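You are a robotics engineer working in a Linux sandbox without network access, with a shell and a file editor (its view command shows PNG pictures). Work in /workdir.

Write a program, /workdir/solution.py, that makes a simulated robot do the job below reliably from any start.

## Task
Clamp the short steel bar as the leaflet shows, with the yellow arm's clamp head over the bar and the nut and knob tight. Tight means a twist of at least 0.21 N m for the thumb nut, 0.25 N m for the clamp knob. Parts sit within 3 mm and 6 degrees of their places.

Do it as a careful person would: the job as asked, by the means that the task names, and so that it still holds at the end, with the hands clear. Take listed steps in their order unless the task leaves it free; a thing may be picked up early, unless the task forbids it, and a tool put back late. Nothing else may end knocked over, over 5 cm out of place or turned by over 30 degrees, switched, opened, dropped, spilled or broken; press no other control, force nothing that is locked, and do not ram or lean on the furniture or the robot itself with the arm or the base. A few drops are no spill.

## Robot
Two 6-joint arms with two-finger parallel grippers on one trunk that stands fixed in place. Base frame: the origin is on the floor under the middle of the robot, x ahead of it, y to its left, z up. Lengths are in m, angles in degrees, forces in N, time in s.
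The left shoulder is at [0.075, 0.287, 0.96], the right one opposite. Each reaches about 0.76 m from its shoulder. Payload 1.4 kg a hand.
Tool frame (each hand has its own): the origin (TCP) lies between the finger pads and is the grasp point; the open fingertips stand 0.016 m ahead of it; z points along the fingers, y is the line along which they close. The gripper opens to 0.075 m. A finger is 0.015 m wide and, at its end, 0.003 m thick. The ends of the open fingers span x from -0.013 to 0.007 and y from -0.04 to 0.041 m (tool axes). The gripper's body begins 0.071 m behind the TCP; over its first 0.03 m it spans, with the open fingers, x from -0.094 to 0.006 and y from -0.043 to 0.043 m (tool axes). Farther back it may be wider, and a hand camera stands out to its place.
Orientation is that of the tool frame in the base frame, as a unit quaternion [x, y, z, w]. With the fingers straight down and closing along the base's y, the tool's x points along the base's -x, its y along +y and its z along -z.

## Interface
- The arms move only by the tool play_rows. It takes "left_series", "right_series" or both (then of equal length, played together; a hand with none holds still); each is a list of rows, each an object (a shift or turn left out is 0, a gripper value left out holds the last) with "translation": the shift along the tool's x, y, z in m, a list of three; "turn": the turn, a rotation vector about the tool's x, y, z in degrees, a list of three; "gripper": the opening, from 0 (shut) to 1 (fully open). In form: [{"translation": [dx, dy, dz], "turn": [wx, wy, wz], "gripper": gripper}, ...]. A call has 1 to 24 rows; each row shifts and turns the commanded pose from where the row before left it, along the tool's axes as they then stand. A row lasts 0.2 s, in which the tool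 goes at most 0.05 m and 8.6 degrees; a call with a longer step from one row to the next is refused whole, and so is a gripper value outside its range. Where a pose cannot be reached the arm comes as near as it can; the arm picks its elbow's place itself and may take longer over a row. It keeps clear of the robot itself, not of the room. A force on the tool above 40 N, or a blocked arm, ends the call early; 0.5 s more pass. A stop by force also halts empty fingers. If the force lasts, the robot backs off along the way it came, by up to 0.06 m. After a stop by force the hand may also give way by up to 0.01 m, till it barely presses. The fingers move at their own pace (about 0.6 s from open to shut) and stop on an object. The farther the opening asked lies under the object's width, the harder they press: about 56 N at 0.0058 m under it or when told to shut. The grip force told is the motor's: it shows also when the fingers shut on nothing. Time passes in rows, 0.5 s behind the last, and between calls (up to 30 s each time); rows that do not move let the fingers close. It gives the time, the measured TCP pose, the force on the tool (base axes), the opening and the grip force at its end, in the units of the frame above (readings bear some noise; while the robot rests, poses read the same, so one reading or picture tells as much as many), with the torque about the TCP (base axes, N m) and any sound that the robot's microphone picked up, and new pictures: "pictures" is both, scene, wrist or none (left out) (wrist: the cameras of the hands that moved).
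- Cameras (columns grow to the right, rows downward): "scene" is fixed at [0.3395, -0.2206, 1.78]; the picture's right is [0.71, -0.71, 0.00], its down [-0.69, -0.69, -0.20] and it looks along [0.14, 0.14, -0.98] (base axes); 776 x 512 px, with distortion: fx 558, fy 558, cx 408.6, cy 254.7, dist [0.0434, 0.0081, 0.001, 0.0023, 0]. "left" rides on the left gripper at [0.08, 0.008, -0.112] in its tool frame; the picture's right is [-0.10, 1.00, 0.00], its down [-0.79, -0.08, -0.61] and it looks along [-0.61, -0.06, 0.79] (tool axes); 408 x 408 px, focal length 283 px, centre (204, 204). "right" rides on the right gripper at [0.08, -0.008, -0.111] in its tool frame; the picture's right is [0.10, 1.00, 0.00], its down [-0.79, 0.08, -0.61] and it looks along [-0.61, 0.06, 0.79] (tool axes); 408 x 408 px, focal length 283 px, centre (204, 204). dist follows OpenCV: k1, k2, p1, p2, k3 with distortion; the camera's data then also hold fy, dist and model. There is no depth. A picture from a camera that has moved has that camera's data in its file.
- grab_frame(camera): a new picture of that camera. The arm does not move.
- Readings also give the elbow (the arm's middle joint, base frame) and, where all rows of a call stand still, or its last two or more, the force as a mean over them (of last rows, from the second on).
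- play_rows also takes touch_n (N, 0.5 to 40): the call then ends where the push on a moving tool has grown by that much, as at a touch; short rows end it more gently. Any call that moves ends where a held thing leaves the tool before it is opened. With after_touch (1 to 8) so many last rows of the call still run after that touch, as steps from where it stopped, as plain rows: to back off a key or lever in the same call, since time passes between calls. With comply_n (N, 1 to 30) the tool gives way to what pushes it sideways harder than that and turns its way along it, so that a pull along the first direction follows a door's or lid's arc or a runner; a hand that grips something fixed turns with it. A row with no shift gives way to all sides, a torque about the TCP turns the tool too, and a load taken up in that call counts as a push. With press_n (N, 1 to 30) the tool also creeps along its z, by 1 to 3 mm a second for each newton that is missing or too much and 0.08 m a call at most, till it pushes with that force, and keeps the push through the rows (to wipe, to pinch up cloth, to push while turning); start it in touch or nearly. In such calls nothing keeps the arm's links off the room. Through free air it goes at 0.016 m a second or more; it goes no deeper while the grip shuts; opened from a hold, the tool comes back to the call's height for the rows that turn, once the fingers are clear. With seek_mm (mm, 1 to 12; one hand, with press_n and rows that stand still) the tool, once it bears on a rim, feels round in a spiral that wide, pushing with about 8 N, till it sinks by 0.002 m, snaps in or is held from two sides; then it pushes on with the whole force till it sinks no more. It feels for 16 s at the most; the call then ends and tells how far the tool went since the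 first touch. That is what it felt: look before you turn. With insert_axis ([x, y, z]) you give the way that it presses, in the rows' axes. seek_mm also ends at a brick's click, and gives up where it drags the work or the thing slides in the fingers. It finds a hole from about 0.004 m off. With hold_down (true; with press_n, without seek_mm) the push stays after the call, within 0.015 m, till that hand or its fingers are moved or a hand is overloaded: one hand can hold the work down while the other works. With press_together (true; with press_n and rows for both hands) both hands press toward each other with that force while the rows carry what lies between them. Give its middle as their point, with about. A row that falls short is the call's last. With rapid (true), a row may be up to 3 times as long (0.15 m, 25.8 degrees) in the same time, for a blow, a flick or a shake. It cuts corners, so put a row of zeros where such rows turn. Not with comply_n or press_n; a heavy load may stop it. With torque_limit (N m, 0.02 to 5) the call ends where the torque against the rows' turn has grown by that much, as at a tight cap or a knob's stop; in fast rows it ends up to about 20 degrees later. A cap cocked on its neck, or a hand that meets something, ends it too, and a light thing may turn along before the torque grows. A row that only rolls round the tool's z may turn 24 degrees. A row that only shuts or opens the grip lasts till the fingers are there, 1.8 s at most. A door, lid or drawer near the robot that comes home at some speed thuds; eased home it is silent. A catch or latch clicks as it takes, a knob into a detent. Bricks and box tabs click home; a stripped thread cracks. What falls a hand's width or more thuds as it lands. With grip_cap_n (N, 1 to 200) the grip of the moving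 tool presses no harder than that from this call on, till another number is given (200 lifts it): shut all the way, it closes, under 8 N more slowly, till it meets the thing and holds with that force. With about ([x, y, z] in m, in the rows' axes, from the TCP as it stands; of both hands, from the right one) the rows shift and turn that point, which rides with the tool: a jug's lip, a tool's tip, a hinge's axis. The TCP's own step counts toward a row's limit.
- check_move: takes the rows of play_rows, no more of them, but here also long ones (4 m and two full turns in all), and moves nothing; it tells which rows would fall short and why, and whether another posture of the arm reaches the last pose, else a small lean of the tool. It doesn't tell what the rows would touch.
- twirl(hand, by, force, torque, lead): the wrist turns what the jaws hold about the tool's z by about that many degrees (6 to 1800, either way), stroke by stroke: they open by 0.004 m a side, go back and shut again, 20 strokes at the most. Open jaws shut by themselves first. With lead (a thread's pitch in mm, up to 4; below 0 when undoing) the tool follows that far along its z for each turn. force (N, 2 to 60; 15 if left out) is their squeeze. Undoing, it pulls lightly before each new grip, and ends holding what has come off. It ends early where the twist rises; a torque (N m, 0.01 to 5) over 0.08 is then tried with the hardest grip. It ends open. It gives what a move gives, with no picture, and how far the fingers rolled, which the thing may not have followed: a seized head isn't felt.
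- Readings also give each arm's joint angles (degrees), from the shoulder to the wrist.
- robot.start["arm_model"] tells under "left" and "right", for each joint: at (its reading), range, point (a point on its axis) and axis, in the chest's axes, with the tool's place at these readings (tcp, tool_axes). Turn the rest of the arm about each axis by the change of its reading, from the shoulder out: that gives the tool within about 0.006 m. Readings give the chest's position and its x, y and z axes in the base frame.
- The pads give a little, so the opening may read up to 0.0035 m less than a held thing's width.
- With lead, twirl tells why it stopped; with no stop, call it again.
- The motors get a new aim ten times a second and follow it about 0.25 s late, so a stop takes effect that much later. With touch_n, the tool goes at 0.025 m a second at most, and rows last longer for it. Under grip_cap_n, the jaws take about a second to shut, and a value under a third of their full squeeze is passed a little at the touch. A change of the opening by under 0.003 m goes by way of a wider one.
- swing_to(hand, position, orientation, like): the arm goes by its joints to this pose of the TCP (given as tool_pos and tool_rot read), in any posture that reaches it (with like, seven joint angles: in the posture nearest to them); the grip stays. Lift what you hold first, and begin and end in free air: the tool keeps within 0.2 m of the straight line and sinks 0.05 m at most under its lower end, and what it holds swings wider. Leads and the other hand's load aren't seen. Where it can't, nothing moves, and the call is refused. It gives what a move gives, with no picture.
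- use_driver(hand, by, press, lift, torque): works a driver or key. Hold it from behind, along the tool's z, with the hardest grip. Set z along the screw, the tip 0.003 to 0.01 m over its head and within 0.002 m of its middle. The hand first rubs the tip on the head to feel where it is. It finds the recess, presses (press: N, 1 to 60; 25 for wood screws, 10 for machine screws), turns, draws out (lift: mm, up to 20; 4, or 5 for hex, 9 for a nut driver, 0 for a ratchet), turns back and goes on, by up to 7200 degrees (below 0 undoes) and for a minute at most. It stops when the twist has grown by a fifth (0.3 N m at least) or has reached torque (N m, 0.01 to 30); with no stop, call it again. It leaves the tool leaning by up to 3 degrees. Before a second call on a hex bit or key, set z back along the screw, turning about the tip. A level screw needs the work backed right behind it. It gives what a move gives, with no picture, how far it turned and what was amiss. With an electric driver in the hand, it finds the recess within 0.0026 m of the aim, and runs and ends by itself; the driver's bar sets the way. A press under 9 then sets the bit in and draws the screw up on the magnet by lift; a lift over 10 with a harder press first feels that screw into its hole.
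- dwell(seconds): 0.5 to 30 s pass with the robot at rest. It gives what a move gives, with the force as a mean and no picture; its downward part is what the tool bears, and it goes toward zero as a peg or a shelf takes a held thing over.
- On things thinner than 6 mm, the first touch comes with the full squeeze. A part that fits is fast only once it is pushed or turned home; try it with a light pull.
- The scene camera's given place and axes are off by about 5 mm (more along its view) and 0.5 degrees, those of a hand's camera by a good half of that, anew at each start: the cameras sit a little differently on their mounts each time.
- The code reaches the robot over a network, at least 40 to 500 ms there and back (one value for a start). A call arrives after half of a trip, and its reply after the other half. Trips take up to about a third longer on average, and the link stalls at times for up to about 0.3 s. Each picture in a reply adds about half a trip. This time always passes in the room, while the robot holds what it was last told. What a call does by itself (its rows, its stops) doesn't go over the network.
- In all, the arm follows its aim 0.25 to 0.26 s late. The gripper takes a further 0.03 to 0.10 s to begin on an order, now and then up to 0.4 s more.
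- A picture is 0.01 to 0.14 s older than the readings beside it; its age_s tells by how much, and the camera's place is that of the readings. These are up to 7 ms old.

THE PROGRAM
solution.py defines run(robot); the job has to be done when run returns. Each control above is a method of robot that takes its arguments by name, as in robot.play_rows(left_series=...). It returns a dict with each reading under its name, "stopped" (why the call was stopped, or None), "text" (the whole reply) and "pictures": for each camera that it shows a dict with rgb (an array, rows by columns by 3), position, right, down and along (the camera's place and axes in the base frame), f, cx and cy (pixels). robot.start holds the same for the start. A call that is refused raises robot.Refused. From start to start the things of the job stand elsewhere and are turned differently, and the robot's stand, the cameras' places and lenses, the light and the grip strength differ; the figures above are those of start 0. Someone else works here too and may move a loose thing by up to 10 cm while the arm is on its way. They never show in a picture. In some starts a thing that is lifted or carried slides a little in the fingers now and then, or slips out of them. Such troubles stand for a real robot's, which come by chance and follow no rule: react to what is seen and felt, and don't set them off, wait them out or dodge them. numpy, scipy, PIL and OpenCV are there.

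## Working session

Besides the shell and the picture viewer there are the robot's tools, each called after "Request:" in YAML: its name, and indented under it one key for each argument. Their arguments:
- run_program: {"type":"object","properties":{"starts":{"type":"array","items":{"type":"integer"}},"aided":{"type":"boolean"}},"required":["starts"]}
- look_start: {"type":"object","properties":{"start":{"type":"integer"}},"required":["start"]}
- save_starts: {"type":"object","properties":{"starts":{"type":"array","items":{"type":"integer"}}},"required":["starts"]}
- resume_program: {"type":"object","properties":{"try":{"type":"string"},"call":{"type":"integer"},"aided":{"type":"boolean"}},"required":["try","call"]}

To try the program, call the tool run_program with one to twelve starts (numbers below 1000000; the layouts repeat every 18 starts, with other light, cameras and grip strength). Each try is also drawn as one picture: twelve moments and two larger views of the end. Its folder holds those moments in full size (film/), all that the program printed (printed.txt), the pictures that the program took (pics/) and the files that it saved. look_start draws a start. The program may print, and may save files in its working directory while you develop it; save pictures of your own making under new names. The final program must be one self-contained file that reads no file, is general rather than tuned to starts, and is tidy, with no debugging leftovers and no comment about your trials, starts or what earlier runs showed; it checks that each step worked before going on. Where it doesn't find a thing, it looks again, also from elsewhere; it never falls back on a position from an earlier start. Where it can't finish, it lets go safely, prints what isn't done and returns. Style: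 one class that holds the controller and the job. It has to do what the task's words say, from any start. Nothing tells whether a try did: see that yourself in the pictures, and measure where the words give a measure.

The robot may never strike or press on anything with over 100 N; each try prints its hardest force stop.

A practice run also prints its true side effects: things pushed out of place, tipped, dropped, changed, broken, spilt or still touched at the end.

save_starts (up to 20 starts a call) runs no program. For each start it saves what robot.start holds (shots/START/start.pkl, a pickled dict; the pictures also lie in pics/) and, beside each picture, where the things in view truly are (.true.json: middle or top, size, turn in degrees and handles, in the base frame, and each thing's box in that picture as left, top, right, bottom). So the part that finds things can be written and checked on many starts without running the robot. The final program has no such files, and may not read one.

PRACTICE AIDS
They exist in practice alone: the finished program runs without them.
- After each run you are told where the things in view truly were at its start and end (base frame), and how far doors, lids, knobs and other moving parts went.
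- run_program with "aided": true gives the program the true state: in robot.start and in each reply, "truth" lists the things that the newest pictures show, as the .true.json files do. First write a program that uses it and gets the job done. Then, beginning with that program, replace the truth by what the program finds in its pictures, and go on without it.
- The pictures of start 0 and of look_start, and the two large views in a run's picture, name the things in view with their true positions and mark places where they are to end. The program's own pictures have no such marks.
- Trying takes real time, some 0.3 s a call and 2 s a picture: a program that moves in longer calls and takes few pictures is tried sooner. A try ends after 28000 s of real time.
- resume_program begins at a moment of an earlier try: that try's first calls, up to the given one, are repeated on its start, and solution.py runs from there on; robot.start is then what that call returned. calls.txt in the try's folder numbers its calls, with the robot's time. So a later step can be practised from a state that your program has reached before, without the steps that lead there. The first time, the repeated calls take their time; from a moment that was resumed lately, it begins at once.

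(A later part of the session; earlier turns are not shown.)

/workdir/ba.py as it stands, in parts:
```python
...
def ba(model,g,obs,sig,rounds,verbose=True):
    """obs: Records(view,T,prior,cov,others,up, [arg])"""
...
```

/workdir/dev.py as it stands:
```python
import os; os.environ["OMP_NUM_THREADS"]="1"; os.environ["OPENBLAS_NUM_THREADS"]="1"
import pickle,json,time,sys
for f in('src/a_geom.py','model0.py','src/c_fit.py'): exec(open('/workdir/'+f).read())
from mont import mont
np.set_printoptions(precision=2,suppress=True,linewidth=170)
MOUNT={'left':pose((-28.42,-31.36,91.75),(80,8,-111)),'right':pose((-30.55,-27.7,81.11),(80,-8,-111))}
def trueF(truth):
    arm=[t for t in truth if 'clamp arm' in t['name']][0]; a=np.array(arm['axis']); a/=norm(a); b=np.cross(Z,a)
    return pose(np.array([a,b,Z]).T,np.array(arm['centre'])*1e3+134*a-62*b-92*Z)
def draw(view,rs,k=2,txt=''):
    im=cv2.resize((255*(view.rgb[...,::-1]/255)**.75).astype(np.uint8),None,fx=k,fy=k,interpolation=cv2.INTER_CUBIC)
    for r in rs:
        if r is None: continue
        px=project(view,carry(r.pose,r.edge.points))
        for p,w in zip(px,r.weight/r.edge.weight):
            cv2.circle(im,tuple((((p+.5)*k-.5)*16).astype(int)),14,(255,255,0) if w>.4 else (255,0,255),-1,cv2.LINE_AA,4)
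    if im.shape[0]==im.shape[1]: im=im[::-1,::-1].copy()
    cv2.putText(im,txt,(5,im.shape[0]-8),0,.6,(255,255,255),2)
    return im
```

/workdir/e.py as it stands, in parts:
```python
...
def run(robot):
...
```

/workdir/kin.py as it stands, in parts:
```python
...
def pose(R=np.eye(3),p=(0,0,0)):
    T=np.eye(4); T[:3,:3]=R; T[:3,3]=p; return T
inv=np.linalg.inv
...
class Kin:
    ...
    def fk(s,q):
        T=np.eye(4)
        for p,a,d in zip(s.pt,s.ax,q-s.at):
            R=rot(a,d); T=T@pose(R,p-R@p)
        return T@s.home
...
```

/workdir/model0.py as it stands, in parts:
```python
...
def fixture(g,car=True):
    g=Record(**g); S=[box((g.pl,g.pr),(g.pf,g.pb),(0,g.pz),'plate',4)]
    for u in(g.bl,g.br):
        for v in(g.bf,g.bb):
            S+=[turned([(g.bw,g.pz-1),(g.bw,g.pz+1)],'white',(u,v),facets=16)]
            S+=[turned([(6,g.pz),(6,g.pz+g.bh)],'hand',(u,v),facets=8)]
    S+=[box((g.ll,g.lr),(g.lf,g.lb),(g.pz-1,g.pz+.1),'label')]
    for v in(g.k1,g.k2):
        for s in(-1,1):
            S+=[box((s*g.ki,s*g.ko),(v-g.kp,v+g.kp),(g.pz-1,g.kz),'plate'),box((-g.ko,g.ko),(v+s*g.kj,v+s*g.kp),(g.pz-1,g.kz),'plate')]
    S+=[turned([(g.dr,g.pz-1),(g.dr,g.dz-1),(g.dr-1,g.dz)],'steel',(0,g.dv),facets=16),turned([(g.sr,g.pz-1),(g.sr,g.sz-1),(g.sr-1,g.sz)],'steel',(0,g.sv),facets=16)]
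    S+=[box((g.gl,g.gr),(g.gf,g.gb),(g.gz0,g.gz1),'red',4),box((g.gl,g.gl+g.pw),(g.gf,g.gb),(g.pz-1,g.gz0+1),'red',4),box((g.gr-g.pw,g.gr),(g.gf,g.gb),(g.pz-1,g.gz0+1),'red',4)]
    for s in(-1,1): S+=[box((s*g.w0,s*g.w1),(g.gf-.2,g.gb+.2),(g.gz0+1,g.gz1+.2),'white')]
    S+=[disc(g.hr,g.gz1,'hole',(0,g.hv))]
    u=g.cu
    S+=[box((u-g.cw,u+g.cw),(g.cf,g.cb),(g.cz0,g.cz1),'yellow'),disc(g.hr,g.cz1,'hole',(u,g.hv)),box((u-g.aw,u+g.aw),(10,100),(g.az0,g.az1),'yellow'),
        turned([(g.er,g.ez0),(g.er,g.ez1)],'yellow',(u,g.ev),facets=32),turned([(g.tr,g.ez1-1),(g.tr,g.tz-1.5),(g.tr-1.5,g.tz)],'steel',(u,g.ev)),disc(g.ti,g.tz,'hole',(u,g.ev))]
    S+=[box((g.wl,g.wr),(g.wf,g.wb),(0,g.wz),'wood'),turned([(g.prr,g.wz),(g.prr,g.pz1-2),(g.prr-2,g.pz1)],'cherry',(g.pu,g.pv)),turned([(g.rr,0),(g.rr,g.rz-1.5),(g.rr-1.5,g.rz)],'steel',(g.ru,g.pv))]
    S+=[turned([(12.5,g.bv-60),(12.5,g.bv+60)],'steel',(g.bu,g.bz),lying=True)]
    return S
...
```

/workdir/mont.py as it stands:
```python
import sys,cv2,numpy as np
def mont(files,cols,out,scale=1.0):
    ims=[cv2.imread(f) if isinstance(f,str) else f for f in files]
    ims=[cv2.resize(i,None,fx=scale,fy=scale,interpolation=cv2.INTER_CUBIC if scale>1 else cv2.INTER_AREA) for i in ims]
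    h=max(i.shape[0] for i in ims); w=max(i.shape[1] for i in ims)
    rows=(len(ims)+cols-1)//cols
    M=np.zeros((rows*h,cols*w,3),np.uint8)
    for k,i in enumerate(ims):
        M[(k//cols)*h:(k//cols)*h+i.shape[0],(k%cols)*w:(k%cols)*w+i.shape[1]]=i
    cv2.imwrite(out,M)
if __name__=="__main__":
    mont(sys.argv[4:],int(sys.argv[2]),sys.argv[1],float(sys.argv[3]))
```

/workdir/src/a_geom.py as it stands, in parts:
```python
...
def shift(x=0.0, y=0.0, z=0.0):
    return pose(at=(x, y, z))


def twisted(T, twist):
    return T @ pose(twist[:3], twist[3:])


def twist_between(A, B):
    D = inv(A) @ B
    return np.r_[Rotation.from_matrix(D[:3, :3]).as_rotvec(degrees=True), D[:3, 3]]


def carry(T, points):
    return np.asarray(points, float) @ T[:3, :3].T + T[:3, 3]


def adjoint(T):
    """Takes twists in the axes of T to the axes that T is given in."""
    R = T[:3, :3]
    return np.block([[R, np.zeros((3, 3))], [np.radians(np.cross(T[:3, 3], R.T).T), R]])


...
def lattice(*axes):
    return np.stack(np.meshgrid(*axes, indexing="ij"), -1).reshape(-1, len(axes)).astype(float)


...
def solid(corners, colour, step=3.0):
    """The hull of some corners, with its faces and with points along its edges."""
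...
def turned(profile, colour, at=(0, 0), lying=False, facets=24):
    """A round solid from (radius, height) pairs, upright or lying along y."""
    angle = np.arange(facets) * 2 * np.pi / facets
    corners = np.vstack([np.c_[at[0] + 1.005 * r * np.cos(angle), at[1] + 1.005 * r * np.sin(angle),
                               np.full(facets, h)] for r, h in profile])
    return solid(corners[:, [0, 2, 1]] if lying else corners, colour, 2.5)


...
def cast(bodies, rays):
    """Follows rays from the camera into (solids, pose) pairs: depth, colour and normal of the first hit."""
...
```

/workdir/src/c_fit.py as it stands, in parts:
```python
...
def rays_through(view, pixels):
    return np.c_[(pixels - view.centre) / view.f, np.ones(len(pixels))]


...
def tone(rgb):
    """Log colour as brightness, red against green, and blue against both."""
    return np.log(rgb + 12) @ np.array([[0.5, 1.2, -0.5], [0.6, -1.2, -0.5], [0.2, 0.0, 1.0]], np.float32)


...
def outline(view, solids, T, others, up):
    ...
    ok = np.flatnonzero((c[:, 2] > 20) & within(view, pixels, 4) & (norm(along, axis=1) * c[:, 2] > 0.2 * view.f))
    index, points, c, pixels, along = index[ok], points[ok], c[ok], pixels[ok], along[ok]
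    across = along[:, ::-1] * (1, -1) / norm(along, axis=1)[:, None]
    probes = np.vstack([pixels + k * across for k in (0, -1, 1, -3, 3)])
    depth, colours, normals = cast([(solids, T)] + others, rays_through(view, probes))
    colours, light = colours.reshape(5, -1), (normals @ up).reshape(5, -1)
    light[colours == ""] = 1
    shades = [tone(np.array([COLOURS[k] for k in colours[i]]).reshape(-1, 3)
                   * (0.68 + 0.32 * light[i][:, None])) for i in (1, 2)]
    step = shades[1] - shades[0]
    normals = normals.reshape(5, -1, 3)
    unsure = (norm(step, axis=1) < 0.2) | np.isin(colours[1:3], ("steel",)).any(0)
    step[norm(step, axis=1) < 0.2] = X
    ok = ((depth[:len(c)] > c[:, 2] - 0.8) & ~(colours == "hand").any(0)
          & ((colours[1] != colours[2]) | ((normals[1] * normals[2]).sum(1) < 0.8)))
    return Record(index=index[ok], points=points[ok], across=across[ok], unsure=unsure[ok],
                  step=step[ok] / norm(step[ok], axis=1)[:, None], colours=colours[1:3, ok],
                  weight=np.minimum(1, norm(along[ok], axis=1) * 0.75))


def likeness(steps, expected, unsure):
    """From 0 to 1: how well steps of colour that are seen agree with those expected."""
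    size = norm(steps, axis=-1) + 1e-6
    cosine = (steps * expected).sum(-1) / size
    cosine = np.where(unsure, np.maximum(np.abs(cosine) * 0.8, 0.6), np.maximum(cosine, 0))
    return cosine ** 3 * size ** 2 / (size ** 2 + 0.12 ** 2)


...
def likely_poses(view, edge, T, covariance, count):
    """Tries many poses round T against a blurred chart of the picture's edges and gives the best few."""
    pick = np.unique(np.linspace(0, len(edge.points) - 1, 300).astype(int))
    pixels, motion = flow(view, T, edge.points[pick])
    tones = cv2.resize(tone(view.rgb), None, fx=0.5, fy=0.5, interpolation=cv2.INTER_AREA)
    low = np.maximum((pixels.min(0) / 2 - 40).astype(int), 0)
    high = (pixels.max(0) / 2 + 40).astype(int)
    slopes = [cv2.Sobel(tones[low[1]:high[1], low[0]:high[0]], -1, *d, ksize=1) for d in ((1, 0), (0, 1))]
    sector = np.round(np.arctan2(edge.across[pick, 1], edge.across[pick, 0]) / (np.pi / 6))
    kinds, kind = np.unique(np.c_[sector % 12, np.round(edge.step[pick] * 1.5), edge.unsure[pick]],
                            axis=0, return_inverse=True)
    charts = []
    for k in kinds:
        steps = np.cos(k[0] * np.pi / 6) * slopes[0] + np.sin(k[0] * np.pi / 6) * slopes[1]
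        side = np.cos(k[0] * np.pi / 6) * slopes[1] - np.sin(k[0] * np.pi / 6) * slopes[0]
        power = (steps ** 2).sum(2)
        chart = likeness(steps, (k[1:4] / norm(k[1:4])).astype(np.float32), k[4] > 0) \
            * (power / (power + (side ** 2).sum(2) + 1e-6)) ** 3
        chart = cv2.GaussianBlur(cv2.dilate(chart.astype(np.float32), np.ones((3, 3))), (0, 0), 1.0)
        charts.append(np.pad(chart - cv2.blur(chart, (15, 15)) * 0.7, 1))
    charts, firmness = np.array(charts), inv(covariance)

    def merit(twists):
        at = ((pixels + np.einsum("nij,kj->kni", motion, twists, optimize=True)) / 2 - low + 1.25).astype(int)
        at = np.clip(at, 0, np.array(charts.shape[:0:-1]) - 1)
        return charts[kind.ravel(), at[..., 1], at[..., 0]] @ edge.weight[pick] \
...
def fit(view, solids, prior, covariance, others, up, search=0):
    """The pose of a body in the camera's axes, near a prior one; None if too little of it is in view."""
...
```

View /workdir/v/a.png

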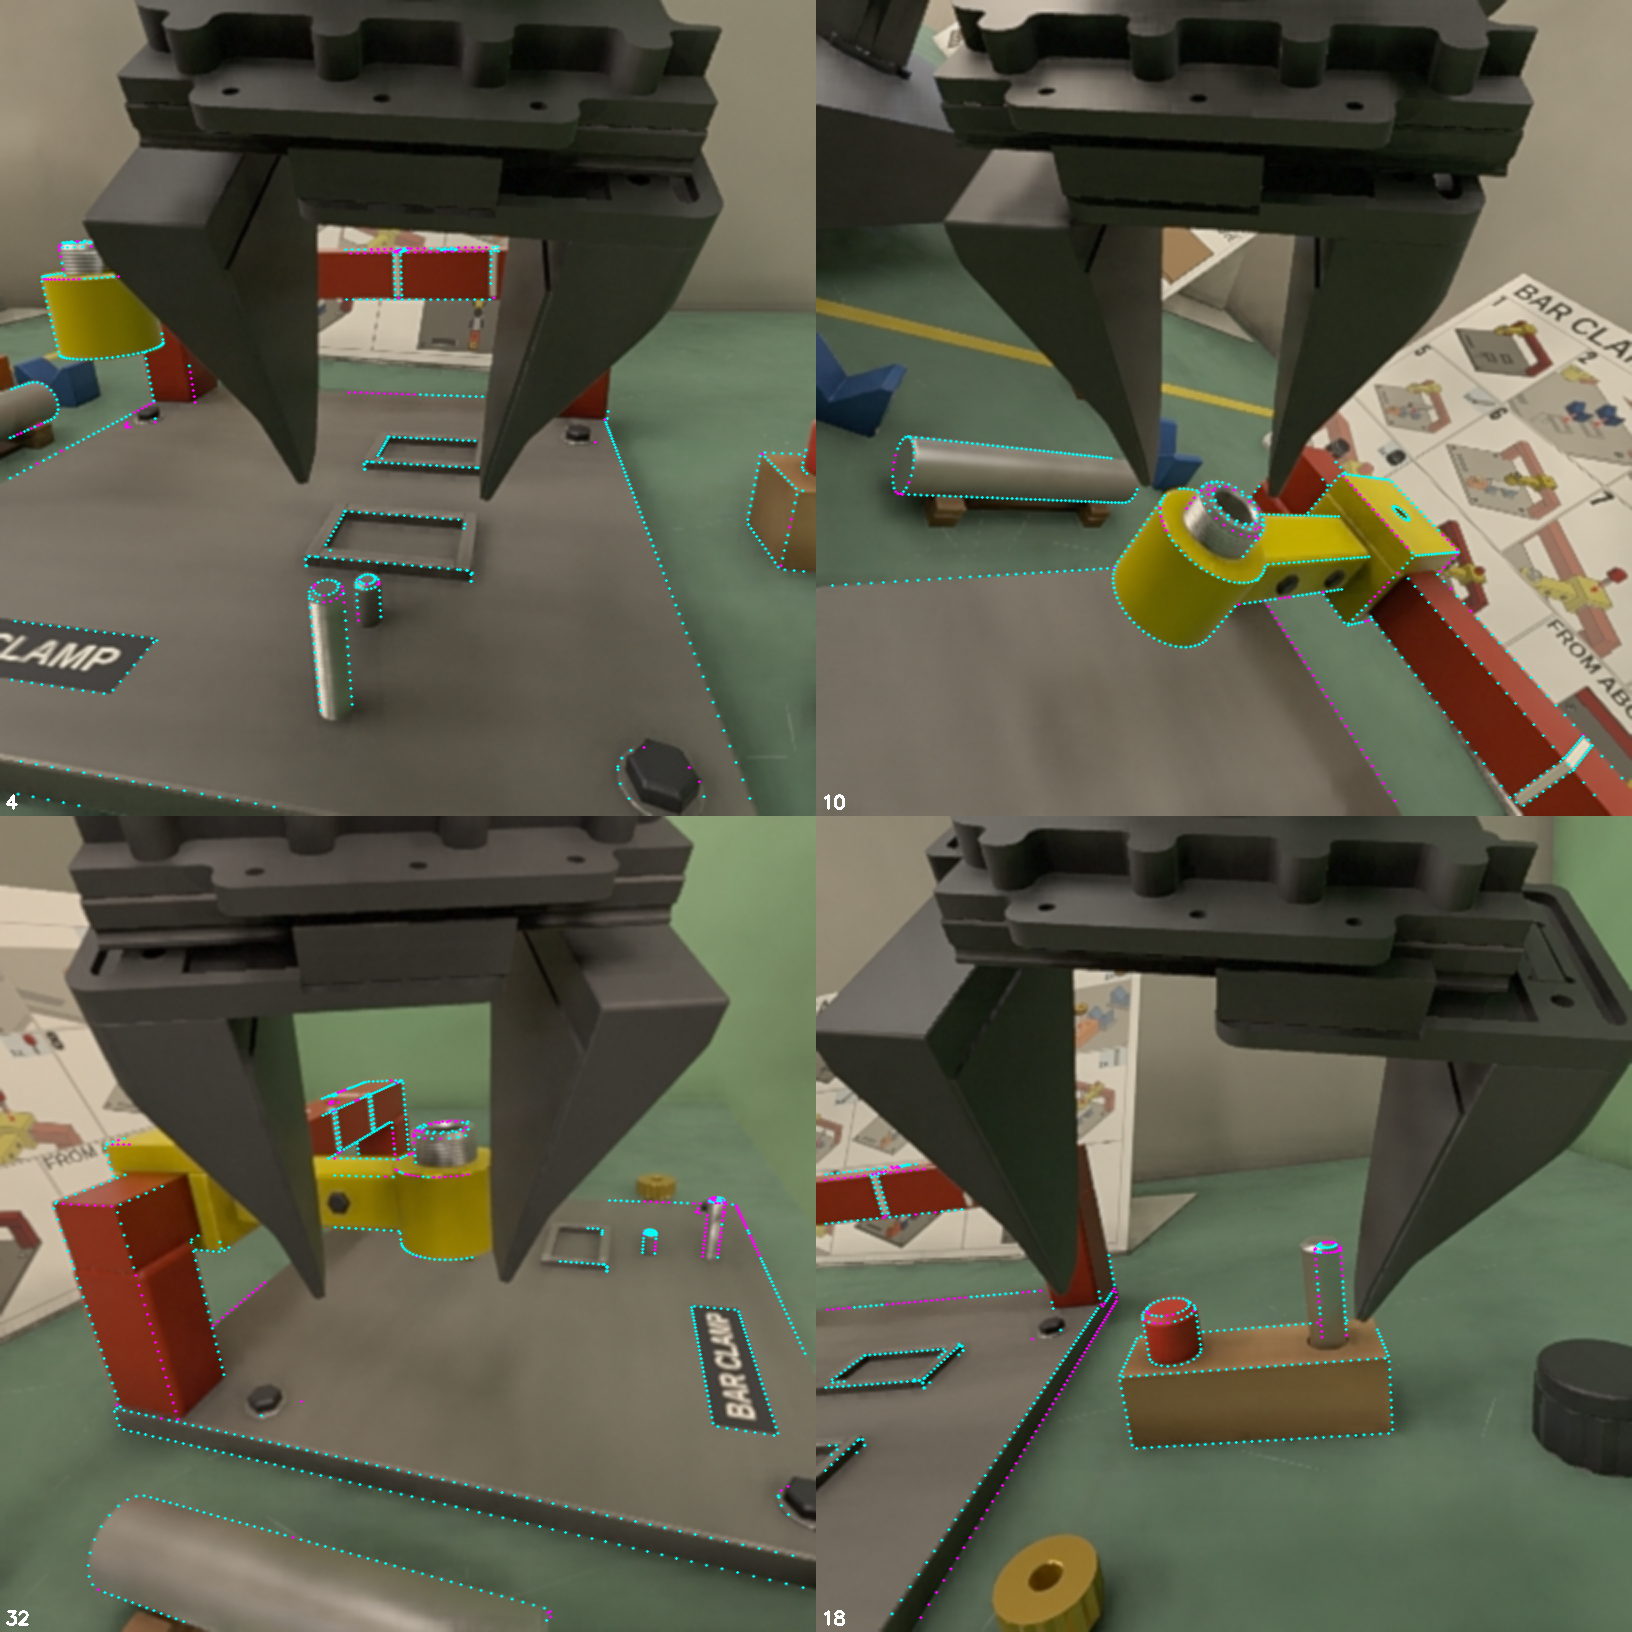

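```bash
cd /workdir; cat > t.py <<'E'
from ba import *
g,obs=pickle.load(open('obs.pkl','rb')); S=fixture(g)
import collections
A=collections.defaultdict(list)
for o in obs[:46:2]+obs[46:92:2]+obs[92:]:
    px=lattice(np.arange(0,o.view.size[0],2),np.arange(0,o.view.size[1],2)); rays=rays_through(o.view,px)
    d,c,n=cast([(S,o.T)]+o.others,rays); up=n@o.up; rgb=o.view.rgb[px[:,1].astype(int),px[:,0].astype(int)]
    Ti=inv(o.T); dr=rays@Ti[:3,:3].T; P=Ti[:3,3]-dr*(Ti[2,3]/dr[:,2])[:,None]
    tab=(c=='')&(dr[:,2]<0)&(np.abs(P[:,0]+50)<220)&(np.abs(P[:,1])<150); c[tab]='table'; up[tab]=1
    for k in set(c):
        for nm,m in(('up',up>.8),('side',np.abs(up)<.3)):
            m=m&(c==k)
            if m.sum()>15: A[k,nm].append(np.median(rgb[m],0))
for k in sorted(A):
    a=np.array(A[k]); t=tone(a); print(k,len(a),np.median(a,0),'tone',np.median(t,0),np.percentile(t,5,axis=0),np.percentile(t,95,axis=0))
E
python3 t.py
```

```text
('', 'side') 56 [76.67 94.93 68.8 ] tone [ 5.93 -0.2  -0.19] [ 5.68 -0.27 -0.27] [ 6.19 -0.04 -0.14]
('cherry', 'side') 14 [105.2   23.41  10.98] tone [ 5.16  1.31 -1.02] [ 4.76  1.08 -1.1 ] [ 5.44  1.47 -0.82]
('cherry', 'up') 9 [161.92  43.56  29.99] tone [ 5.76  1.36 -0.84] [ 5.6   1.12 -0.95] [ 6.    1.47 -0.65]
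('hand', 'side') 36 [46.03 42.07 34.85] tone [ 5.17  0.07 -0.16] [ 4.88 -0.   -0.27] [ 5.49  0.16 -0.1 ]
('hand', 'up') 51 [43.9 40.3 35.8] tone [ 5.15  0.04 -0.14] [ 4.69 -0.04 -0.22] [ 5.74  0.11 -0.07]
('hole', 'up') 22 [67.26 51.52 28.26] tone [ 5.39  0.14 -0.47] [ 4.75  0.03 -0.86] [ 5.93  0.41 -0.28]
('label', 'up') 31 [60.44 56.45 51.94] tone [ 5.5   0.06 -0.12] [ 5.07  0.04 -0.2 ] [ 5.99  0.11 -0.06]
('plate', 'side') 48 [38.31 37.83 30.27] tone [ 5.06  0.02 -0.21] [ 4.53 -0.1  -0.27] [ 5.83  0.1  -0.14]
('plate', 'up') 52 [95.33 88.13 73.02] tone [ 6.    0.09 -0.19] [ 5.77  0.05 -0.25] [ 6.23  0.12 -0.14]
('red', 'side') 43 [73.36 20.22  9.55] tone [ 4.93  1.19 -0.95] [ 4.66  0.61 -1.07] [ 5.46  1.34 -0.53]
('red', 'up') 30 [139.5   43.1   26.71] tone [ 5.66  1.18 -0.83] [ 5.43  0.52 -1.13] [ 6.26  1.39 -0.4 ]
('steel', 'side') 52 [69.98 69.35 50.36] tone [ 5.66  0.04 -0.25] [ 5.41 -0.13 -0.41] [ 5.97  0.17 -0.14]
('steel', 'up') 41 [141.16 134.89 113.  ] tone [ 6.48  0.05 -0.15] [ 5.92 -0.05 -0.24] [ 6.85  0.11 -0.09]
('table', 'up') 56 [70.24 85.1  63.51] tone [ 5.81 -0.21 -0.16] [ 5.53 -0.25 -0.22] [ 5.99 -0.14 -0.12]
('white', 'side') 20 [107.14  94.21  77.75] tone [ 6.09  0.17 -0.26] [ 5.63  0.04 -0.44] [ 6.34  0.47 -0.22]
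('white', 'up') 38 [98.1  86.21 72.76] tone [ 5.99  0.09 -0.18] [ 5.49  0.02 -0.27] [ 6.92  0.27 -0.11]
('wood', 'side') 34 [70.48 53.67 27.63] tone [ 5.45  0.27 -0.62] [ 5.2   0.16 -0.69] [ 5.73  0.33 -0.52]
('wood', 'up') 29 [120.64  85.41  50.06] tone [ 6.01  0.37 -0.62] [ 5.84  0.28 -0.69] [ 6.18  0.43 -0.42]
('yellow', 'side') 29 [87.68 74.28  2.47] tone [ 5.52  0.16 -1.8 ] [ 5.15  0.08 -2.19] [ 6.    0.24 -1.4 ]
('yellow', 'up') 27 [176.86 153.29   8.56] tone [ 6.32  0.17 -2.17] [ 6.03  0.14 -2.53] [ 6.54  0.22 -1.38]
```

```bash
cd /workdir; python3 - <<'E'
import re
s=open('src/c_fit.py').read()
s=s.replace("(0.68 + 0.32 * light[i][:, None])","(0.55 + 0.45 * light[i][:, None])")
s=s.replace('''    size = norm(steps, axis=-1) + 1e-6
    cosine = (steps * expected).sum(-1) / size
''','''    size = norm(steps, axis=-1)
    trust = np.where(norm(expected[..., 1:], axis=-1, keepdims=True) > 0.15, np.float32([0.25, 1, 1]), np.float32(1))
    steps, expected = steps * trust, expected * trust
    cosine = (steps * expected).sum(-1) / (norm(steps, axis=-1) * norm(expected, axis=-1) + 1e-6)
''')
s=s.replace("step=step[ok] / norm(step[ok], axis=1)[:, None], colours","step=step[ok], colours")
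s=s.replace("np.round(edge.step[pick] * 1.5), edge.unsure[pick]],","np.round(edge.step[pick] * 6), edge.unsure[pick]],")
s=s.replace('''    kinds, kind = np.unique(np.c_[sector % 12, np.round(edge.step[pick] * 6), edge.unsure[pick]],
                            axis=0, return_inverse=True)
''','''    trend = np.sign(edge.step[pick]) * (np.abs(edge.step[pick]) > (0.35, 0.18, 0.3))
    _, first, kind = np.unique(np.c_[sector % 12, trend, edge.unsure[pick]], axis=0, return_index=True,
                               return_inverse=True)
''')
s=s.replace('''    for k in kinds:
        steps = np.cos(k[0] * np.pi / 6) * slopes[0] + np.sin(k[0] * np.pi / 6) * slopes[1]
        side = np.cos(k[0] * np.pi / 6) * slopes[1] - np.sin(k[0] * np.pi / 6) * slopes[0]
        power = (steps ** 2).sum(2)
        chart = likeness(steps, (k[1:4] / norm(k[1:4])).astype(np.float32), k[4] > 0) \\
''','''    for k in pick[first]:
        cos, sin = edge.across[k].tolist()
        steps, side = cos * slopes[0] + sin * slopes[1], cos * slopes[1] - sin * slopes[0]
        power = (steps ** 2).sum(2)
        chart = likeness(steps, edge.step[k].astype(np.float32), edge.unsure[k]) \\
''')
open('src/c_fit.py','w').write(s)
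s=open('model0.py').read()
s=re.sub(r'COLOURS = .*?\}\n','''COLOURS = {"": (70, 85, 64), "plate": (95, 88, 73), "red": (138, 38, 20), "yellow": (175, 150, 8),
           "white": (175, 160, 135), "dark": (42, 40, 36), "steel": (140, 135, 113), "wood": (122, 88, 50),
           "blue": (30, 60, 100), "orange": (185, 70, 20), "brass": (150, 110, 30), "cherry": (170, 43, 26),
           "hand": (45, 43, 40), "finger": (45, 43, 40), "label": (48, 45, 41), "hole": (45, 28, 12)}
''',s,flags=re.S,count=1)
s=s.replace("""S+=[turned([(6,g.pz),(6,g.pz+g.bh)],'hand',(u,v),facets=8)]""","""a=np.radians(np.arange(6)*60+g.ba); S+=[solid([(u+g.bx*np.cos(t),v+g.bx*np.sin(t),z) for t in a for z in(g.pz,g.pz+g.bh)],'dark')]""")
open('model0.py','w').write(s)
E
cat > t.py <<'E'
from ba import *
g,obs=pickle.load(open('obs.pkl','rb'))
for k in g:
    if 'z' in k and k!='bz': g[k]+=.8
g.update(ba=30,bx=6.8,bh=5,rr=7,ru=213.5,rz=72,dr=4,bb=67,bw=8.5)
for o in obs: o.T=o.T@shift(z=-.8)
g=ba(fixture,g,obs,{'*':5,'ba':20,'pu':1,'bu':1,'ev':.01,'rr':.01,'pz':.01},(2,2,1.5,1.5,1,1,1))
pickle.dump((g,obs),open('obs.pkl','wb'))
mont([draw(obs[i].view,[obs[i].r],2,str(obs[i].i)) for i in(1,13,30,16)],2,'v/a.png')
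E
time python3 t.py
```

```text
2 rms 0.739 share 0.602 step 3.38
2 rms 0.674 share 0.614 step 1.57
1.5 rms 0.559 share 0.598 step 1.03
1.5 rms 0.547 share 0.599 step 1.02
1 rms 0.46 share 0.568 step 0.88
1 rms 0.453 share 0.569 step 1.04
1 rms 0.452 share 0.57 step 0.86
pl=-191.25(0.16), pr=89.97(0.09), pf=-135.76(0.13), pb=134.98(0.14), pz=11.79(0.01), bl=-173.57(0.15), br=72.58(0.08), bf=-118.15(0.12), bb=70.27(0.10), bw=8.35(0.03), bh=5.68(0.07), ll=-143.53(0.16), lr=-58.17(0.08), lf=-115.94(0.12), lb=-95.96(0.10), k1=-38.45(0.08), k2=38.10(0.08), ki=23.26(0.06), kj=13.23(0.05), ko=27.96(0.05), kp=17.77(0.05), kz=16.41(0.06), dv=-78.36(0.11), dr=3.35(0.03), dz=26.12(0.09), sv=-110.55(0.12), sr=3.85(0.02), sz=47.13(0.11), gl=-191.24(0.16), gr=90.64(0.09), gf=100.72(0.10), gb=131.17(0.12), gz0=78.87(0.09), gz1=104.32(0.10), pw=29.73(0.07), w0=24.43(0.06), w1=28.07(0.06), hr=4.50(0.06), hv=115.98(0.13), cu=-131.09(0.11), cw=23.95(0.05), cf=92.06(0.11), cb=139.79(0.14), cz0=71.15(0.12), cz1=116.56(0.12), aw=11.46(0.04), az0=79.73(0.10), az1=101.78(0.10), er=19.84(0.03), ez0=73.02(0.09), ez1=104.88(0.10), ev=-0.00(0.01), tr=11.89(0.03), tz=117.17(0.10), ti=8.42(0.03), hu=150.00(5.00), hv0=-6.00(5.00), wl=136.40(0.13), wr=236.67(0.23), wf=-16.39(0.10), wb=15.73(0.12), wz=31.93(0.06), pu=156.40(0.15), pv=-0.01(0.12), prr=10.63(0.04), pz1=51.69(0.10), ru=216.85(0.21), rr=7.00(0.01), rz=73.15(0.14), bu=-245.93(0.20), bv=9.83(0.10), bz=20.70(0.09), ba=39.76(0.61), bx=6.69(0.03)
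real	0m48.095s
user	0m46.910s
sys	0m0.847s
```

View /workdir/v/a.png

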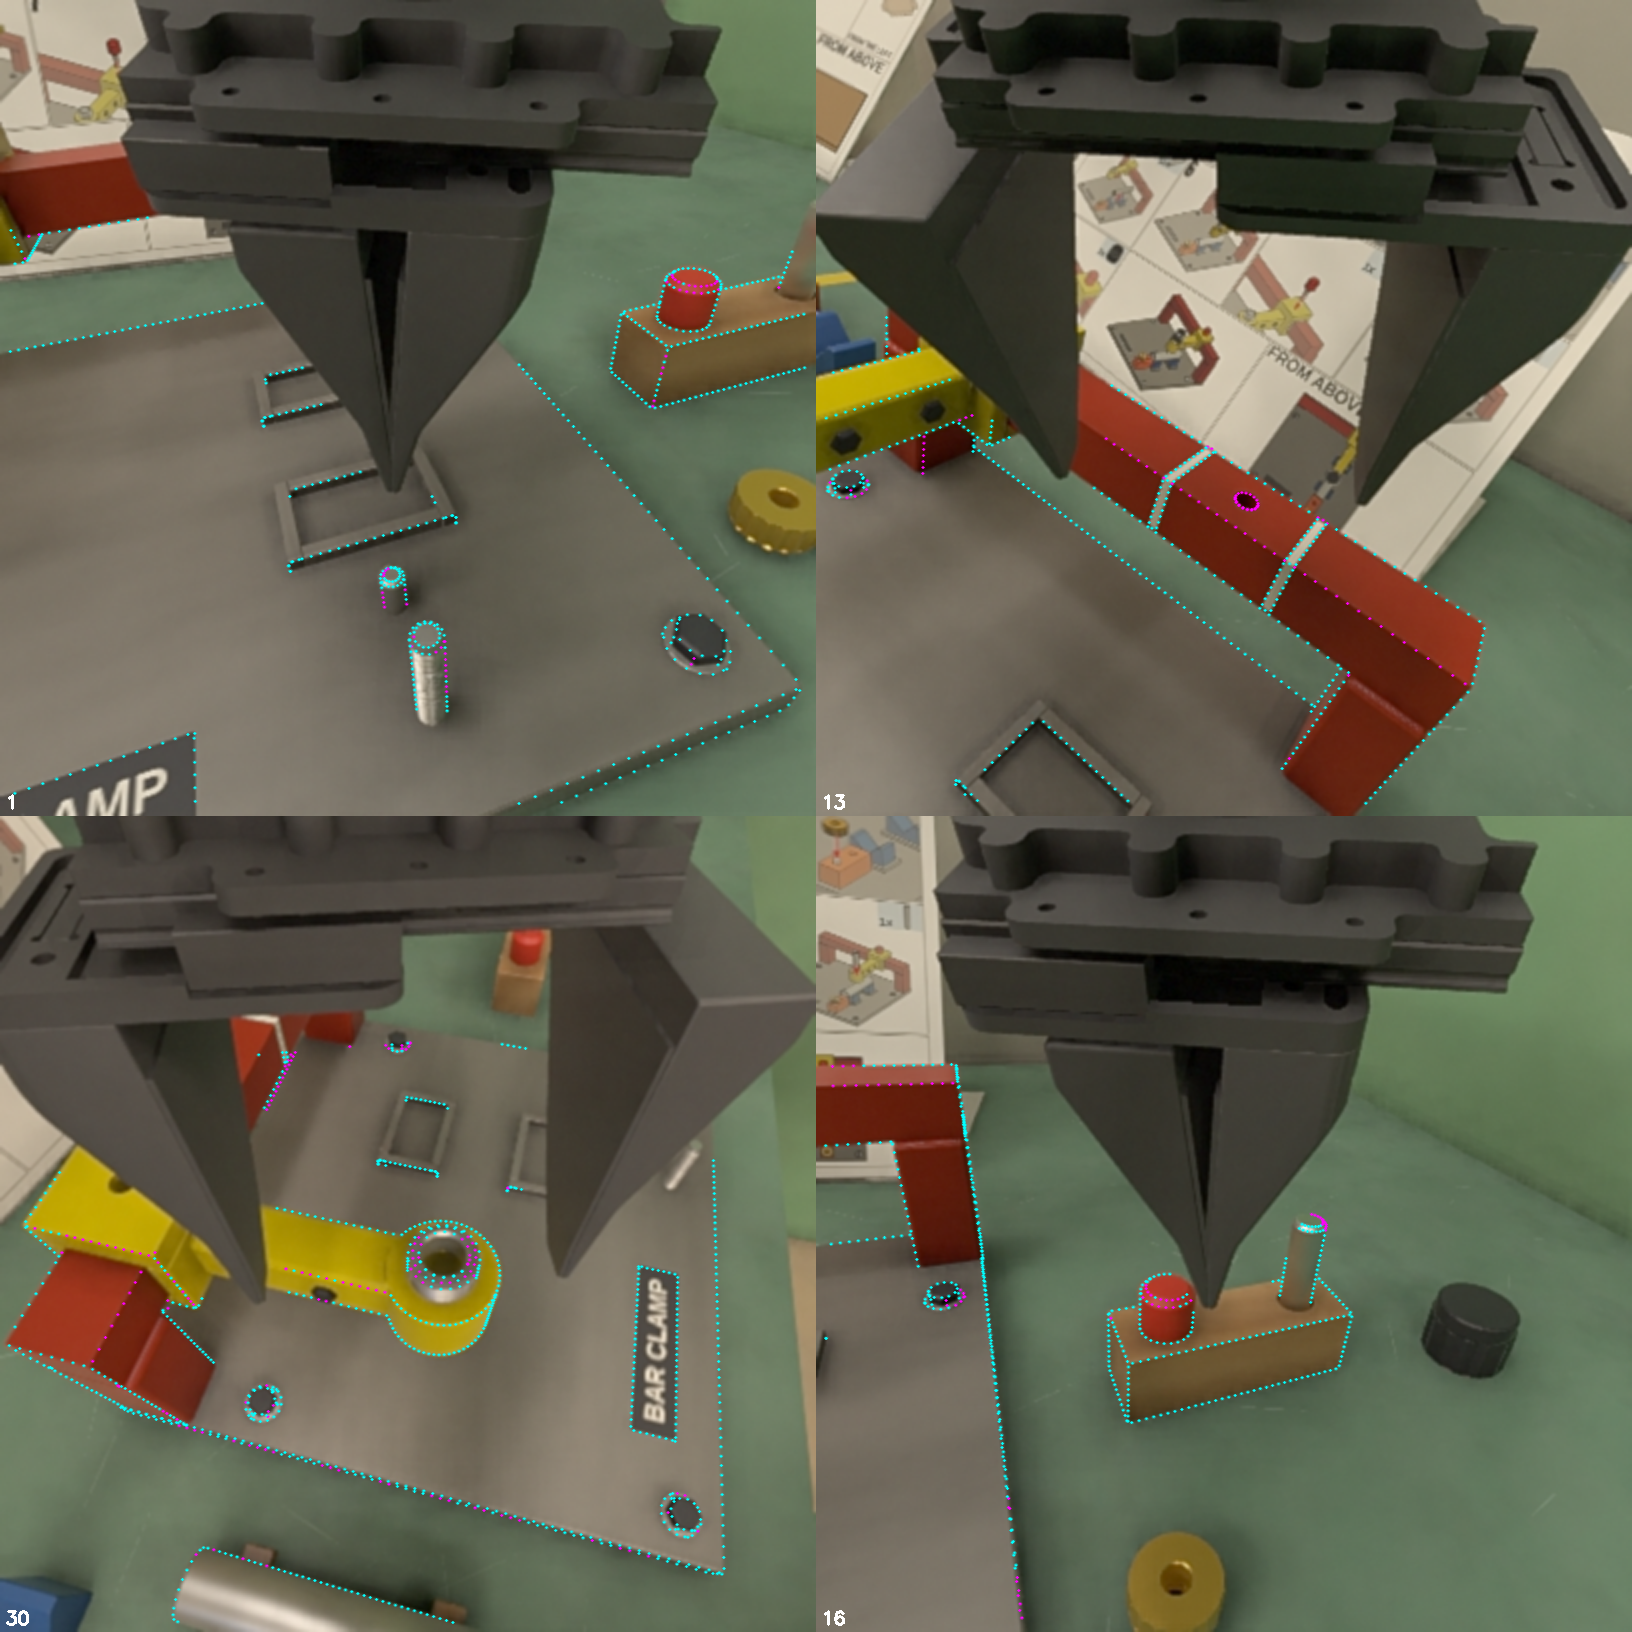

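```bash
cd /workdir; cat >> model0.py <<'E'
G=dict(pl=-190,pr=90,pf=-135,pb=135,pz=12,bl=-172.5,br=72.5,bf=-117.5,bb=70,bw=8.3,bh=5.6,ba=40,bx=6.7,ll=-142.6,lr=-57.7,lf=-115.3,lb=-95.4,
 k1=-38,k2=38,ki=23.15,kj=13.15,ko=27.8,kp=17.7,kz=16.4,dv=-78,dr=3.5,dz=26,sv=-110,sr=3.85,sz=47,gl=-190,gr=90,gf=100.1,gb=130.3,gz0=78.6,gz1=104,pw=29.7,
 w0=24.3,w1=27.9,hr=4.5,hv=115.2,cu=-130.2,cw=23.9,cf=91.5,cb=139,cz0=71,cz1=116.2,aw=11.4,az0=79.5,az1=101.4,er=19.8,ez0=72.8,ez1=104.5,ev=0,tr=11.85,tz=116.8,ti=8.4,
 wl=135.3,wr=235,wf=-16,wb=16,wz=32,pu=155,pv=0,prr=10.7,pz1=51.8,ru=215,rr=7,rz=72,bu=-245,bv=10,bz=20.5)
E
sed -i 's/134\*a-62\*b-92\*Z/130*a-68*b-92*Z/' dev.py
cat > t.py <<'E'
from ba import *
g,obs=pickle.load(open('obs.pkl','rb')); S=fixture(G); D=[]
for o in obs:
    if o.run=='scene': continue
    r=fit(o.view,S,o.T,o.cov*4,o.others,o.up)
    F=o.F@shift(-4,-6)
    D.append(dict(run=o.run,h=o.h,i=o.i,q=o.q,told=o.view.told,cam=F@inv(r.pose),T=r.pose,info=r.info,F=F,share=r.share,matched=r.matched))
pickle.dump(D,open('cams.pkl','wb'))
E
python3 t.py; cat > t2.py <<'E'
from dev import *
from kin import Kin
D=pickle.load(open('cams.pkl','rb')); st=pickle.load(open('shots/6/start.pkl','rb'))
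def axes(k,q):
    T=np.eye(4); P=[];A=[]
    for p,a,d in zip(k.pt,k.ax,q-k.at):
        P.append(carry(T,p)); A.append(T[:3,:3]@a); R=pose(a*d); R[:3,3]=p-R[:3,:3]@p; T=T@R
    return np.array(P),np.array(A),T@k.home
def grav(k,q):
    P,A,T=axes(k,q); com=[(P[1]+P[2])/2,(P[2]+P[3])/2,P[3],carry(T,(-44,0,-166)),carry(T,(-40,0,-100))]; m=[1.4,1.0,.45,.4,.7]
    return np.array([sum(np.cross(c-P[j],-9.81*mm*Z)@A[j] for n,(c,mm) in enumerate(zip(com,m)) if n+1>=j)/1e3 for j in range(6)])
for run in('004_start24','004_start6'):
  for h in('right','left'):
    d=[x for x in D if x['run']==run and x['h']==h and x['matched']>70]; k=Kin(st,h)
    for x in d: x['g']=grav(k,x['q']); x['qt']=x['q']
    def res(p,mode,raw=False):
        out=[]
        for x in d:
            q=x['q']; dq=p[:6]+(p[18:24]*x['g'] if mode>0 else 0)+(p[24:30]*(q-k.at)/100 if mode>1 else 0)
            cam=twisted(k.fk(q+dq)@inv(k.fk(q))@x['told'],p[6:12]); Fp=twisted(x['F'],p[12:18])
            e=twist_between(x['T'],inv(cam)@Fp)
            if raw: out.append(twist_between(cam@inv(MOUNT[h]),Fp@inv(x['T'])@inv(MOUNT[h]))); continue
            A=adjoint(inv(x['T'])@inv(MOUNT[h])); C=inv(x['info']+1e-4*np.eye(6))+A@np.diag([.1]*3+[.3]*3)**2@A.T
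            out.append(np.linalg.cholesky(inv(C)).T@e)
        if raw: return np.array(out)
        return np.r_[np.concatenate(out),p[:6]/3,p[6:9]/.2,p[9:12]/1.7,p[12:15]/.05,p[15:18]/.5,p[18:24]/1,p[24:]/2]
    for mode in(0,1,2):
        r=least_squares(res,np.zeros(30),args=(mode,)); e=res(r.x,mode,True)
        print(run,h,len(d),mode,'chi',np.sqrt(np.mean(r.fun**2)).round(2),'rms',np.sqrt((e**2).mean(0)),'off',r.x[:6],'mount',r.x[6:12],'F',r.x[15:18],'c',r.x[18:24] if mode else '',r.x[24:] if mode>1 else '')
E
python3 t2.py
```

```text
004_start24 right 24 0 chi 1.96 rms [0.39 0.26 0.28 0.9  1.41 0.7 ] off [ 0.06 -0.22  0.5  -0.89  0.1  -0.25] mount [-0.21 -0.17 -0.04 -2.51  3.42 -0.72] F [ 1.08  3.29 -0.75] c  
004_start24 right 24 1 chi 1.86 rms [0.38 0.3  0.27 0.87 1.33 0.74] off [ 0.06 -1.32  0.23 -0.99 -0.01 -0.21] mount [-0.15 -0.2  -0.05 -2.89  2.45  0.4 ] F [ 0.7   2.61 -0.18] c [-0.    0.05  0.14  0.23  0.75  0.08] 
004_start24 right 24 2 chi 1.82 rms [0.37 0.29 0.26 0.87 1.33 0.78] off [-0.03 -1.34  0.96 -1.43  0.04 -0.18] mount [-0.13 -0.17 -0.04 -2.74  2.39  0.59] F [0.36 2.05 0.22] c [ 0.    0.06  0.01 -0.3   0.9   0.15] [ 0.19 -0.87 -1.08 -1.59  0.12 -0.03]
004_start24 left 14 0 chi 2.2 rms [0.18 0.26 0.12 0.89 1.03 1.01] off [-0.83  0.47  0.11  2.18 -0.35  0.78] mount [ 0.09 -0.   -0.05  1.13 -0.13  1.58] F [-4.25 -2.75  0.19] c  
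004_start24 left 14 1 chi 2.05 rms [0.21 0.24 0.12 0.78 0.88 0.99] off [-0.82  0.03  0.16  2.34 -0.34  0.78] mount [ 0.16 -0.04 -0.09  1.29 -1.64  3.05] F [-4.01 -2.61  0.1 ] c [ 0.    0.03 -0.06  0.91 -0.88 -0.05] 
004_start24 left 14 2 chi 1.87 rms [0.18 0.28 0.14 0.79 0.86 0.88] off [-0.62  1.33 -1.28  2.55 -0.21  0.78] mount [ 0.16 -0.03 -0.08  1.19 -0.89  1.65] F [-2.54 -2.58 -0.02] c [ 0.   -0.08  0.12  0.61 -0.52 -0.05] [-1.42  1.43  0.69  0.58 -0.25 -0.35]
004_start6 right 24 0 chi 1.92 rms [0.29 0.25 0.23 0.76 1.27 0.63] off [-0.02 -0.35  0.53 -0.85  0.    0.14] mount [-0.1  -0.12  0.01 -1.88  0.06 -1.52] F [ 0.94  3.04 -0.6 ] c  
004_start6 right 24 1 chi 1.83 rms [0.29 0.28 0.22 0.72 1.21 0.66] off [-0.02 -1.34  0.41 -0.93 -0.1   0.17] mount [-0.04 -0.14 -0.01 -2.2  -0.91 -0.5 ] F [ 0.6   2.49 -0.11] c [-0.    0.05  0.1   0.3   0.6   0.16] 
004_start6 right 24 2 chi 1.8 rms [0.28 0.27 0.22 0.7  1.2  0.69] off [-0.1  -1.35  1.05 -1.34 -0.05  0.2 ] mount [-0.03 -0.12  0.   -2.08 -0.95 -0.31] F [0.3  2.   0.24] c [ 0.    0.06 -0.02 -0.2   0.62  0.22] [ 0.17 -0.79 -0.99 -1.47  0.02 -0.02]
004_start6 left 14 0 chi 2.27 rms [0.2  0.26 0.11 0.93 0.97 1.02] off [-0.78  0.45  0.03  2.24 -0.24  1.04] mount [ 0.03  0.02  0.05 -1.37  1.88 -1.97] F [-4.96 -2.78  0.32] c  
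004_start6 left 14 1 chi 2.09 rms [0.23 0.24 0.11 0.79 0.83 0.97] off [-0.77  0.16 -0.    2.41 -0.23  1.04] mount [ 0.09 -0.02  0.02 -1.22  0.22 -0.34] F [-4.47 -2.6  -0.01] c [ 0.    0.02 -0.06  1.   -0.88 -0.03] 
004_start6 left 14 2 chi 1.91 rms [0.2  0.28 0.14 0.82 0.8  0.86] off [-0.57  1.04 -1.35  2.77 -0.11  1.05] mount [ 0.09  0.    0.03 -1.35  0.86 -1.61] F [-2.87 -2.61 -0.15] c [-0.   -0.03  0.08  0.92 -0.53 -0.02] [-1.44  0.91  0.91  0.94 -0.26 -0.34]
```

```bash
cd /workdir; cat > t3.py <<'E'
exec(open('t2.py').read().split("for run in(")[0])
for run in('004_start24','004_start6'):
  L=[l for l in pickle.load(open(f'runs/{run}/log.pkl','rb')) if l['tag']]
  for h in('right','left'):
    d=[x for x in D if x['run']==run and x['h']==h and x['matched']>50]; k=Kin(st,h)
    rows=[];ys=[];Ws=[]
    for x in d:
        q=x['q']; P,A,T=axes(k,q); g=grav(k,q); l=L[x['i']]; qc=k.ik(pose(l['cmd'][1],l['cmd'][0]*1e3))[0]
        qp=np.array(L[x['i']-1][h+'_joint angles'])[[0,1,3,4,5,6]]
        tool=x['told']@inv(MOUNT[h]); Ai=adjoint(inv(tool))
        J=Ai@np.vstack([A.T,np.radians(np.cross(P,A)).T])
        x['f']=dict(off=(J,3),mount=(adjoint(MOUNT[h]),np.array([.2]*3+[1.7]*3)),base=(Ai@adjoint(shift(*k.pt[0])),np.array([.5]*3+[3]*3)),g=(J*g,.5),sg=(J*np.tanh(g/.1),1),dirn=(J*np.sign(q-qp),1),lag=(J*(qc-q),1),lin=(J*(q-k.at)/100,2),
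           sin=(np.hstack([J*np.sin(np.radians(q)),J*np.cos(np.radians(q))]),2))
        x['y']=twist_between(tool,x['cam']@inv(MOUNT[h]))
        B=adjoint(inv(MOUNT[h])@x['T']) if 0 else adjoint(MOUNT[h]@x['T']); x['C']=B@inv(x['info']+1e-4*np.eye(6))@B.T
        x['y']=twist_between(tool,x['cam']@inv(MOUNT[h]))
    for fs in([],['g'],['sg'],['dirn'],['lag'],['lin'],['sin'],['dirn','g'],['dirn','g','sg']):
        fs=['off','mount','base']+fs
        M=[np.hstack([x['f'][f][0] for f in fs]) for x in d]; s=np.concatenate([np.ones(d[0]['f'][f][0].shape[1])*d[0]['f'][f][1] for f in fs])
        W=[inv(x['C']+np.diag([.1]*3+[.3]*3)**2) for x in d]
        H=np.diag(1/s**2)+sum(m.T@w@m for m,w in zip(M,W)); b=sum(m.T@w@x['y'] for m,w,x in zip(M,W,d)); p=np.linalg.solve(H,b)
        e=np.array([x['y']-m@np.linalg.solve(H-m.T@w@m,b-m.T@w@x['y']) for m,w,x in zip(M,W,d)])
        print(run[-2:],h,len(d),fs[3:],'loo chi %.2f'%np.sqrt(np.mean([a@w@a/6 for a,w in zip(e,W)])),np.sqrt(np.median(e**2,0)),p[18:] if len(fs)>3 else p)
E
python3 t3.py | head -18
```

```text
24 right 24 [] loo chi 2.23 [0.2  0.18 0.15 0.62 1.22 0.56] [ 0.07  0.57  0.27 -1.11  0.05 -0.18 -0.19 -0.16 -0.03 -2.44  3.37 -0.64  0.04 -0.56  0.   -4.5  -2.06  1.83]
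24 right 24 ['g'] loo chi 2.20 [0.19 0.19 0.13 0.53 1.19 0.57] [0.   0.02 0.17 0.32 0.64 0.07]
24 right 24 ['sg'] loo chi 2.26 [0.18 0.18 0.15 0.49 1.22 0.54] [0.   0.07 0.02 0.09 0.03 0.72]
24 right 24 ['dirn'] loo chi 1.58 [0.15 0.14 0.07 0.5  0.38 0.46] [-0.14 -0.04 -0.04 -0.03 -0.08 -0.01]
24 right 24 ['lag'] loo chi 1.55 [0.16 0.16 0.09 0.47 0.63 0.44] [-0.58 -0.03 -0.02 -0.06 -0.16 -0.07]
24 right 24 ['lin'] loo chi 2.22 [0.18 0.12 0.17 0.5  1.15 0.5 ] [-0.12 -0.44 -0.83 -1.15 -0.58 -0.03]
24 right 24 ['sin'] loo chi 2.27 [0.17 0.12 0.15 0.57 1.3  0.49] [ 0.38  0.12 -0.42 -0.35 -0.12  0.05  1.27  0.55  0.39  0.62  0.38 -0.06]
24 right 24 ['dirn', 'g'] loo chi 1.49 [0.16 0.17 0.05 0.39 0.45 0.51] [-0.14 -0.05 -0.04 -0.04 -0.07 -0.02  0.    0.01  0.23  0.17  0.76  0.03]
24 right 24 ['dirn', 'g', 'sg'] loo chi 1.41 [0.14 0.16 0.05 0.43 0.45 0.43] [-0.14 -0.05 -0.04 -0.04 -0.06 -0.01  0.    0.01  0.22  0.25 -0.64  0.    0.    0.03 -0.05  0.04  0.39  0.13]
24 left 15 [] loo chi 2.48 [0.1  0.16 0.14 0.85 0.74 0.7 ] [-0.3   1.36  0.22  2.27 -0.62  1.13  0.23  0.01 -0.04  0.64  0.89  0.26 -0.28 -1.18  0.01  9.43  1.52 -2.49]
24 left 15 ['g'] loo chi 2.24 [0.09 0.11 0.13 0.71 0.81 0.5 ] [ 0.    0.06 -0.05  0.78  0.3  -0.02]
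24 left 15 ['sg'] loo chi 2.17 [0.13 0.18 0.13 0.5  0.81 0.8 ] [ 0.    0.12  0.04  0.25  0.03 -0.78]
24 left 15 ['dirn'] loo chi 1.67 [0.12 0.09 0.09 0.63 0.33 0.49] [-0.17 -0.01  0.04 -0.03 -0.08 -0.06]
24 left 15 ['lag'] loo chi 1.76 [0.1  0.23 0.11 0.46 0.41 0.42] [-0.59 -0.11 -0.12 -0.15 -0.24 -0.16]
24 left 15 ['lin'] loo chi 2.26 [0.1  0.1  0.13 0.76 0.81 0.63] [-0.61  0.67 -0.26 -1.08 -0.59 -0.07]
24 left 15 ['sin'] loo chi 2.74 [0.09 0.1  0.15 1.3  0.76 0.86] [ 0.83  0.23 -0.27  0.21  0.71 -0.11  1.9  -0.22  0.16  0.89  0.41 -0.21]
24 left 15 ['dirn', 'g'] loo chi 1.45 [0.11 0.06 0.08 0.4  0.33 0.54] [-0.15 -0.01  0.05 -0.03 -0.09 -0.05  0.    0.05 -0.04  0.54  0.51 -0.01]
24 left 15 ['dirn', 'g', 'sg'] loo chi 1.29 [0.08 0.07 0.08 0.25 0.31 0.6 ] [-0.15 -0.02  0.04 -0.01 -0.06 -0.05  0.    0.05 -0.08  0.22 -0.   -0.01  0.    0.02  0.08  0.17  0.22 -0.56]
```

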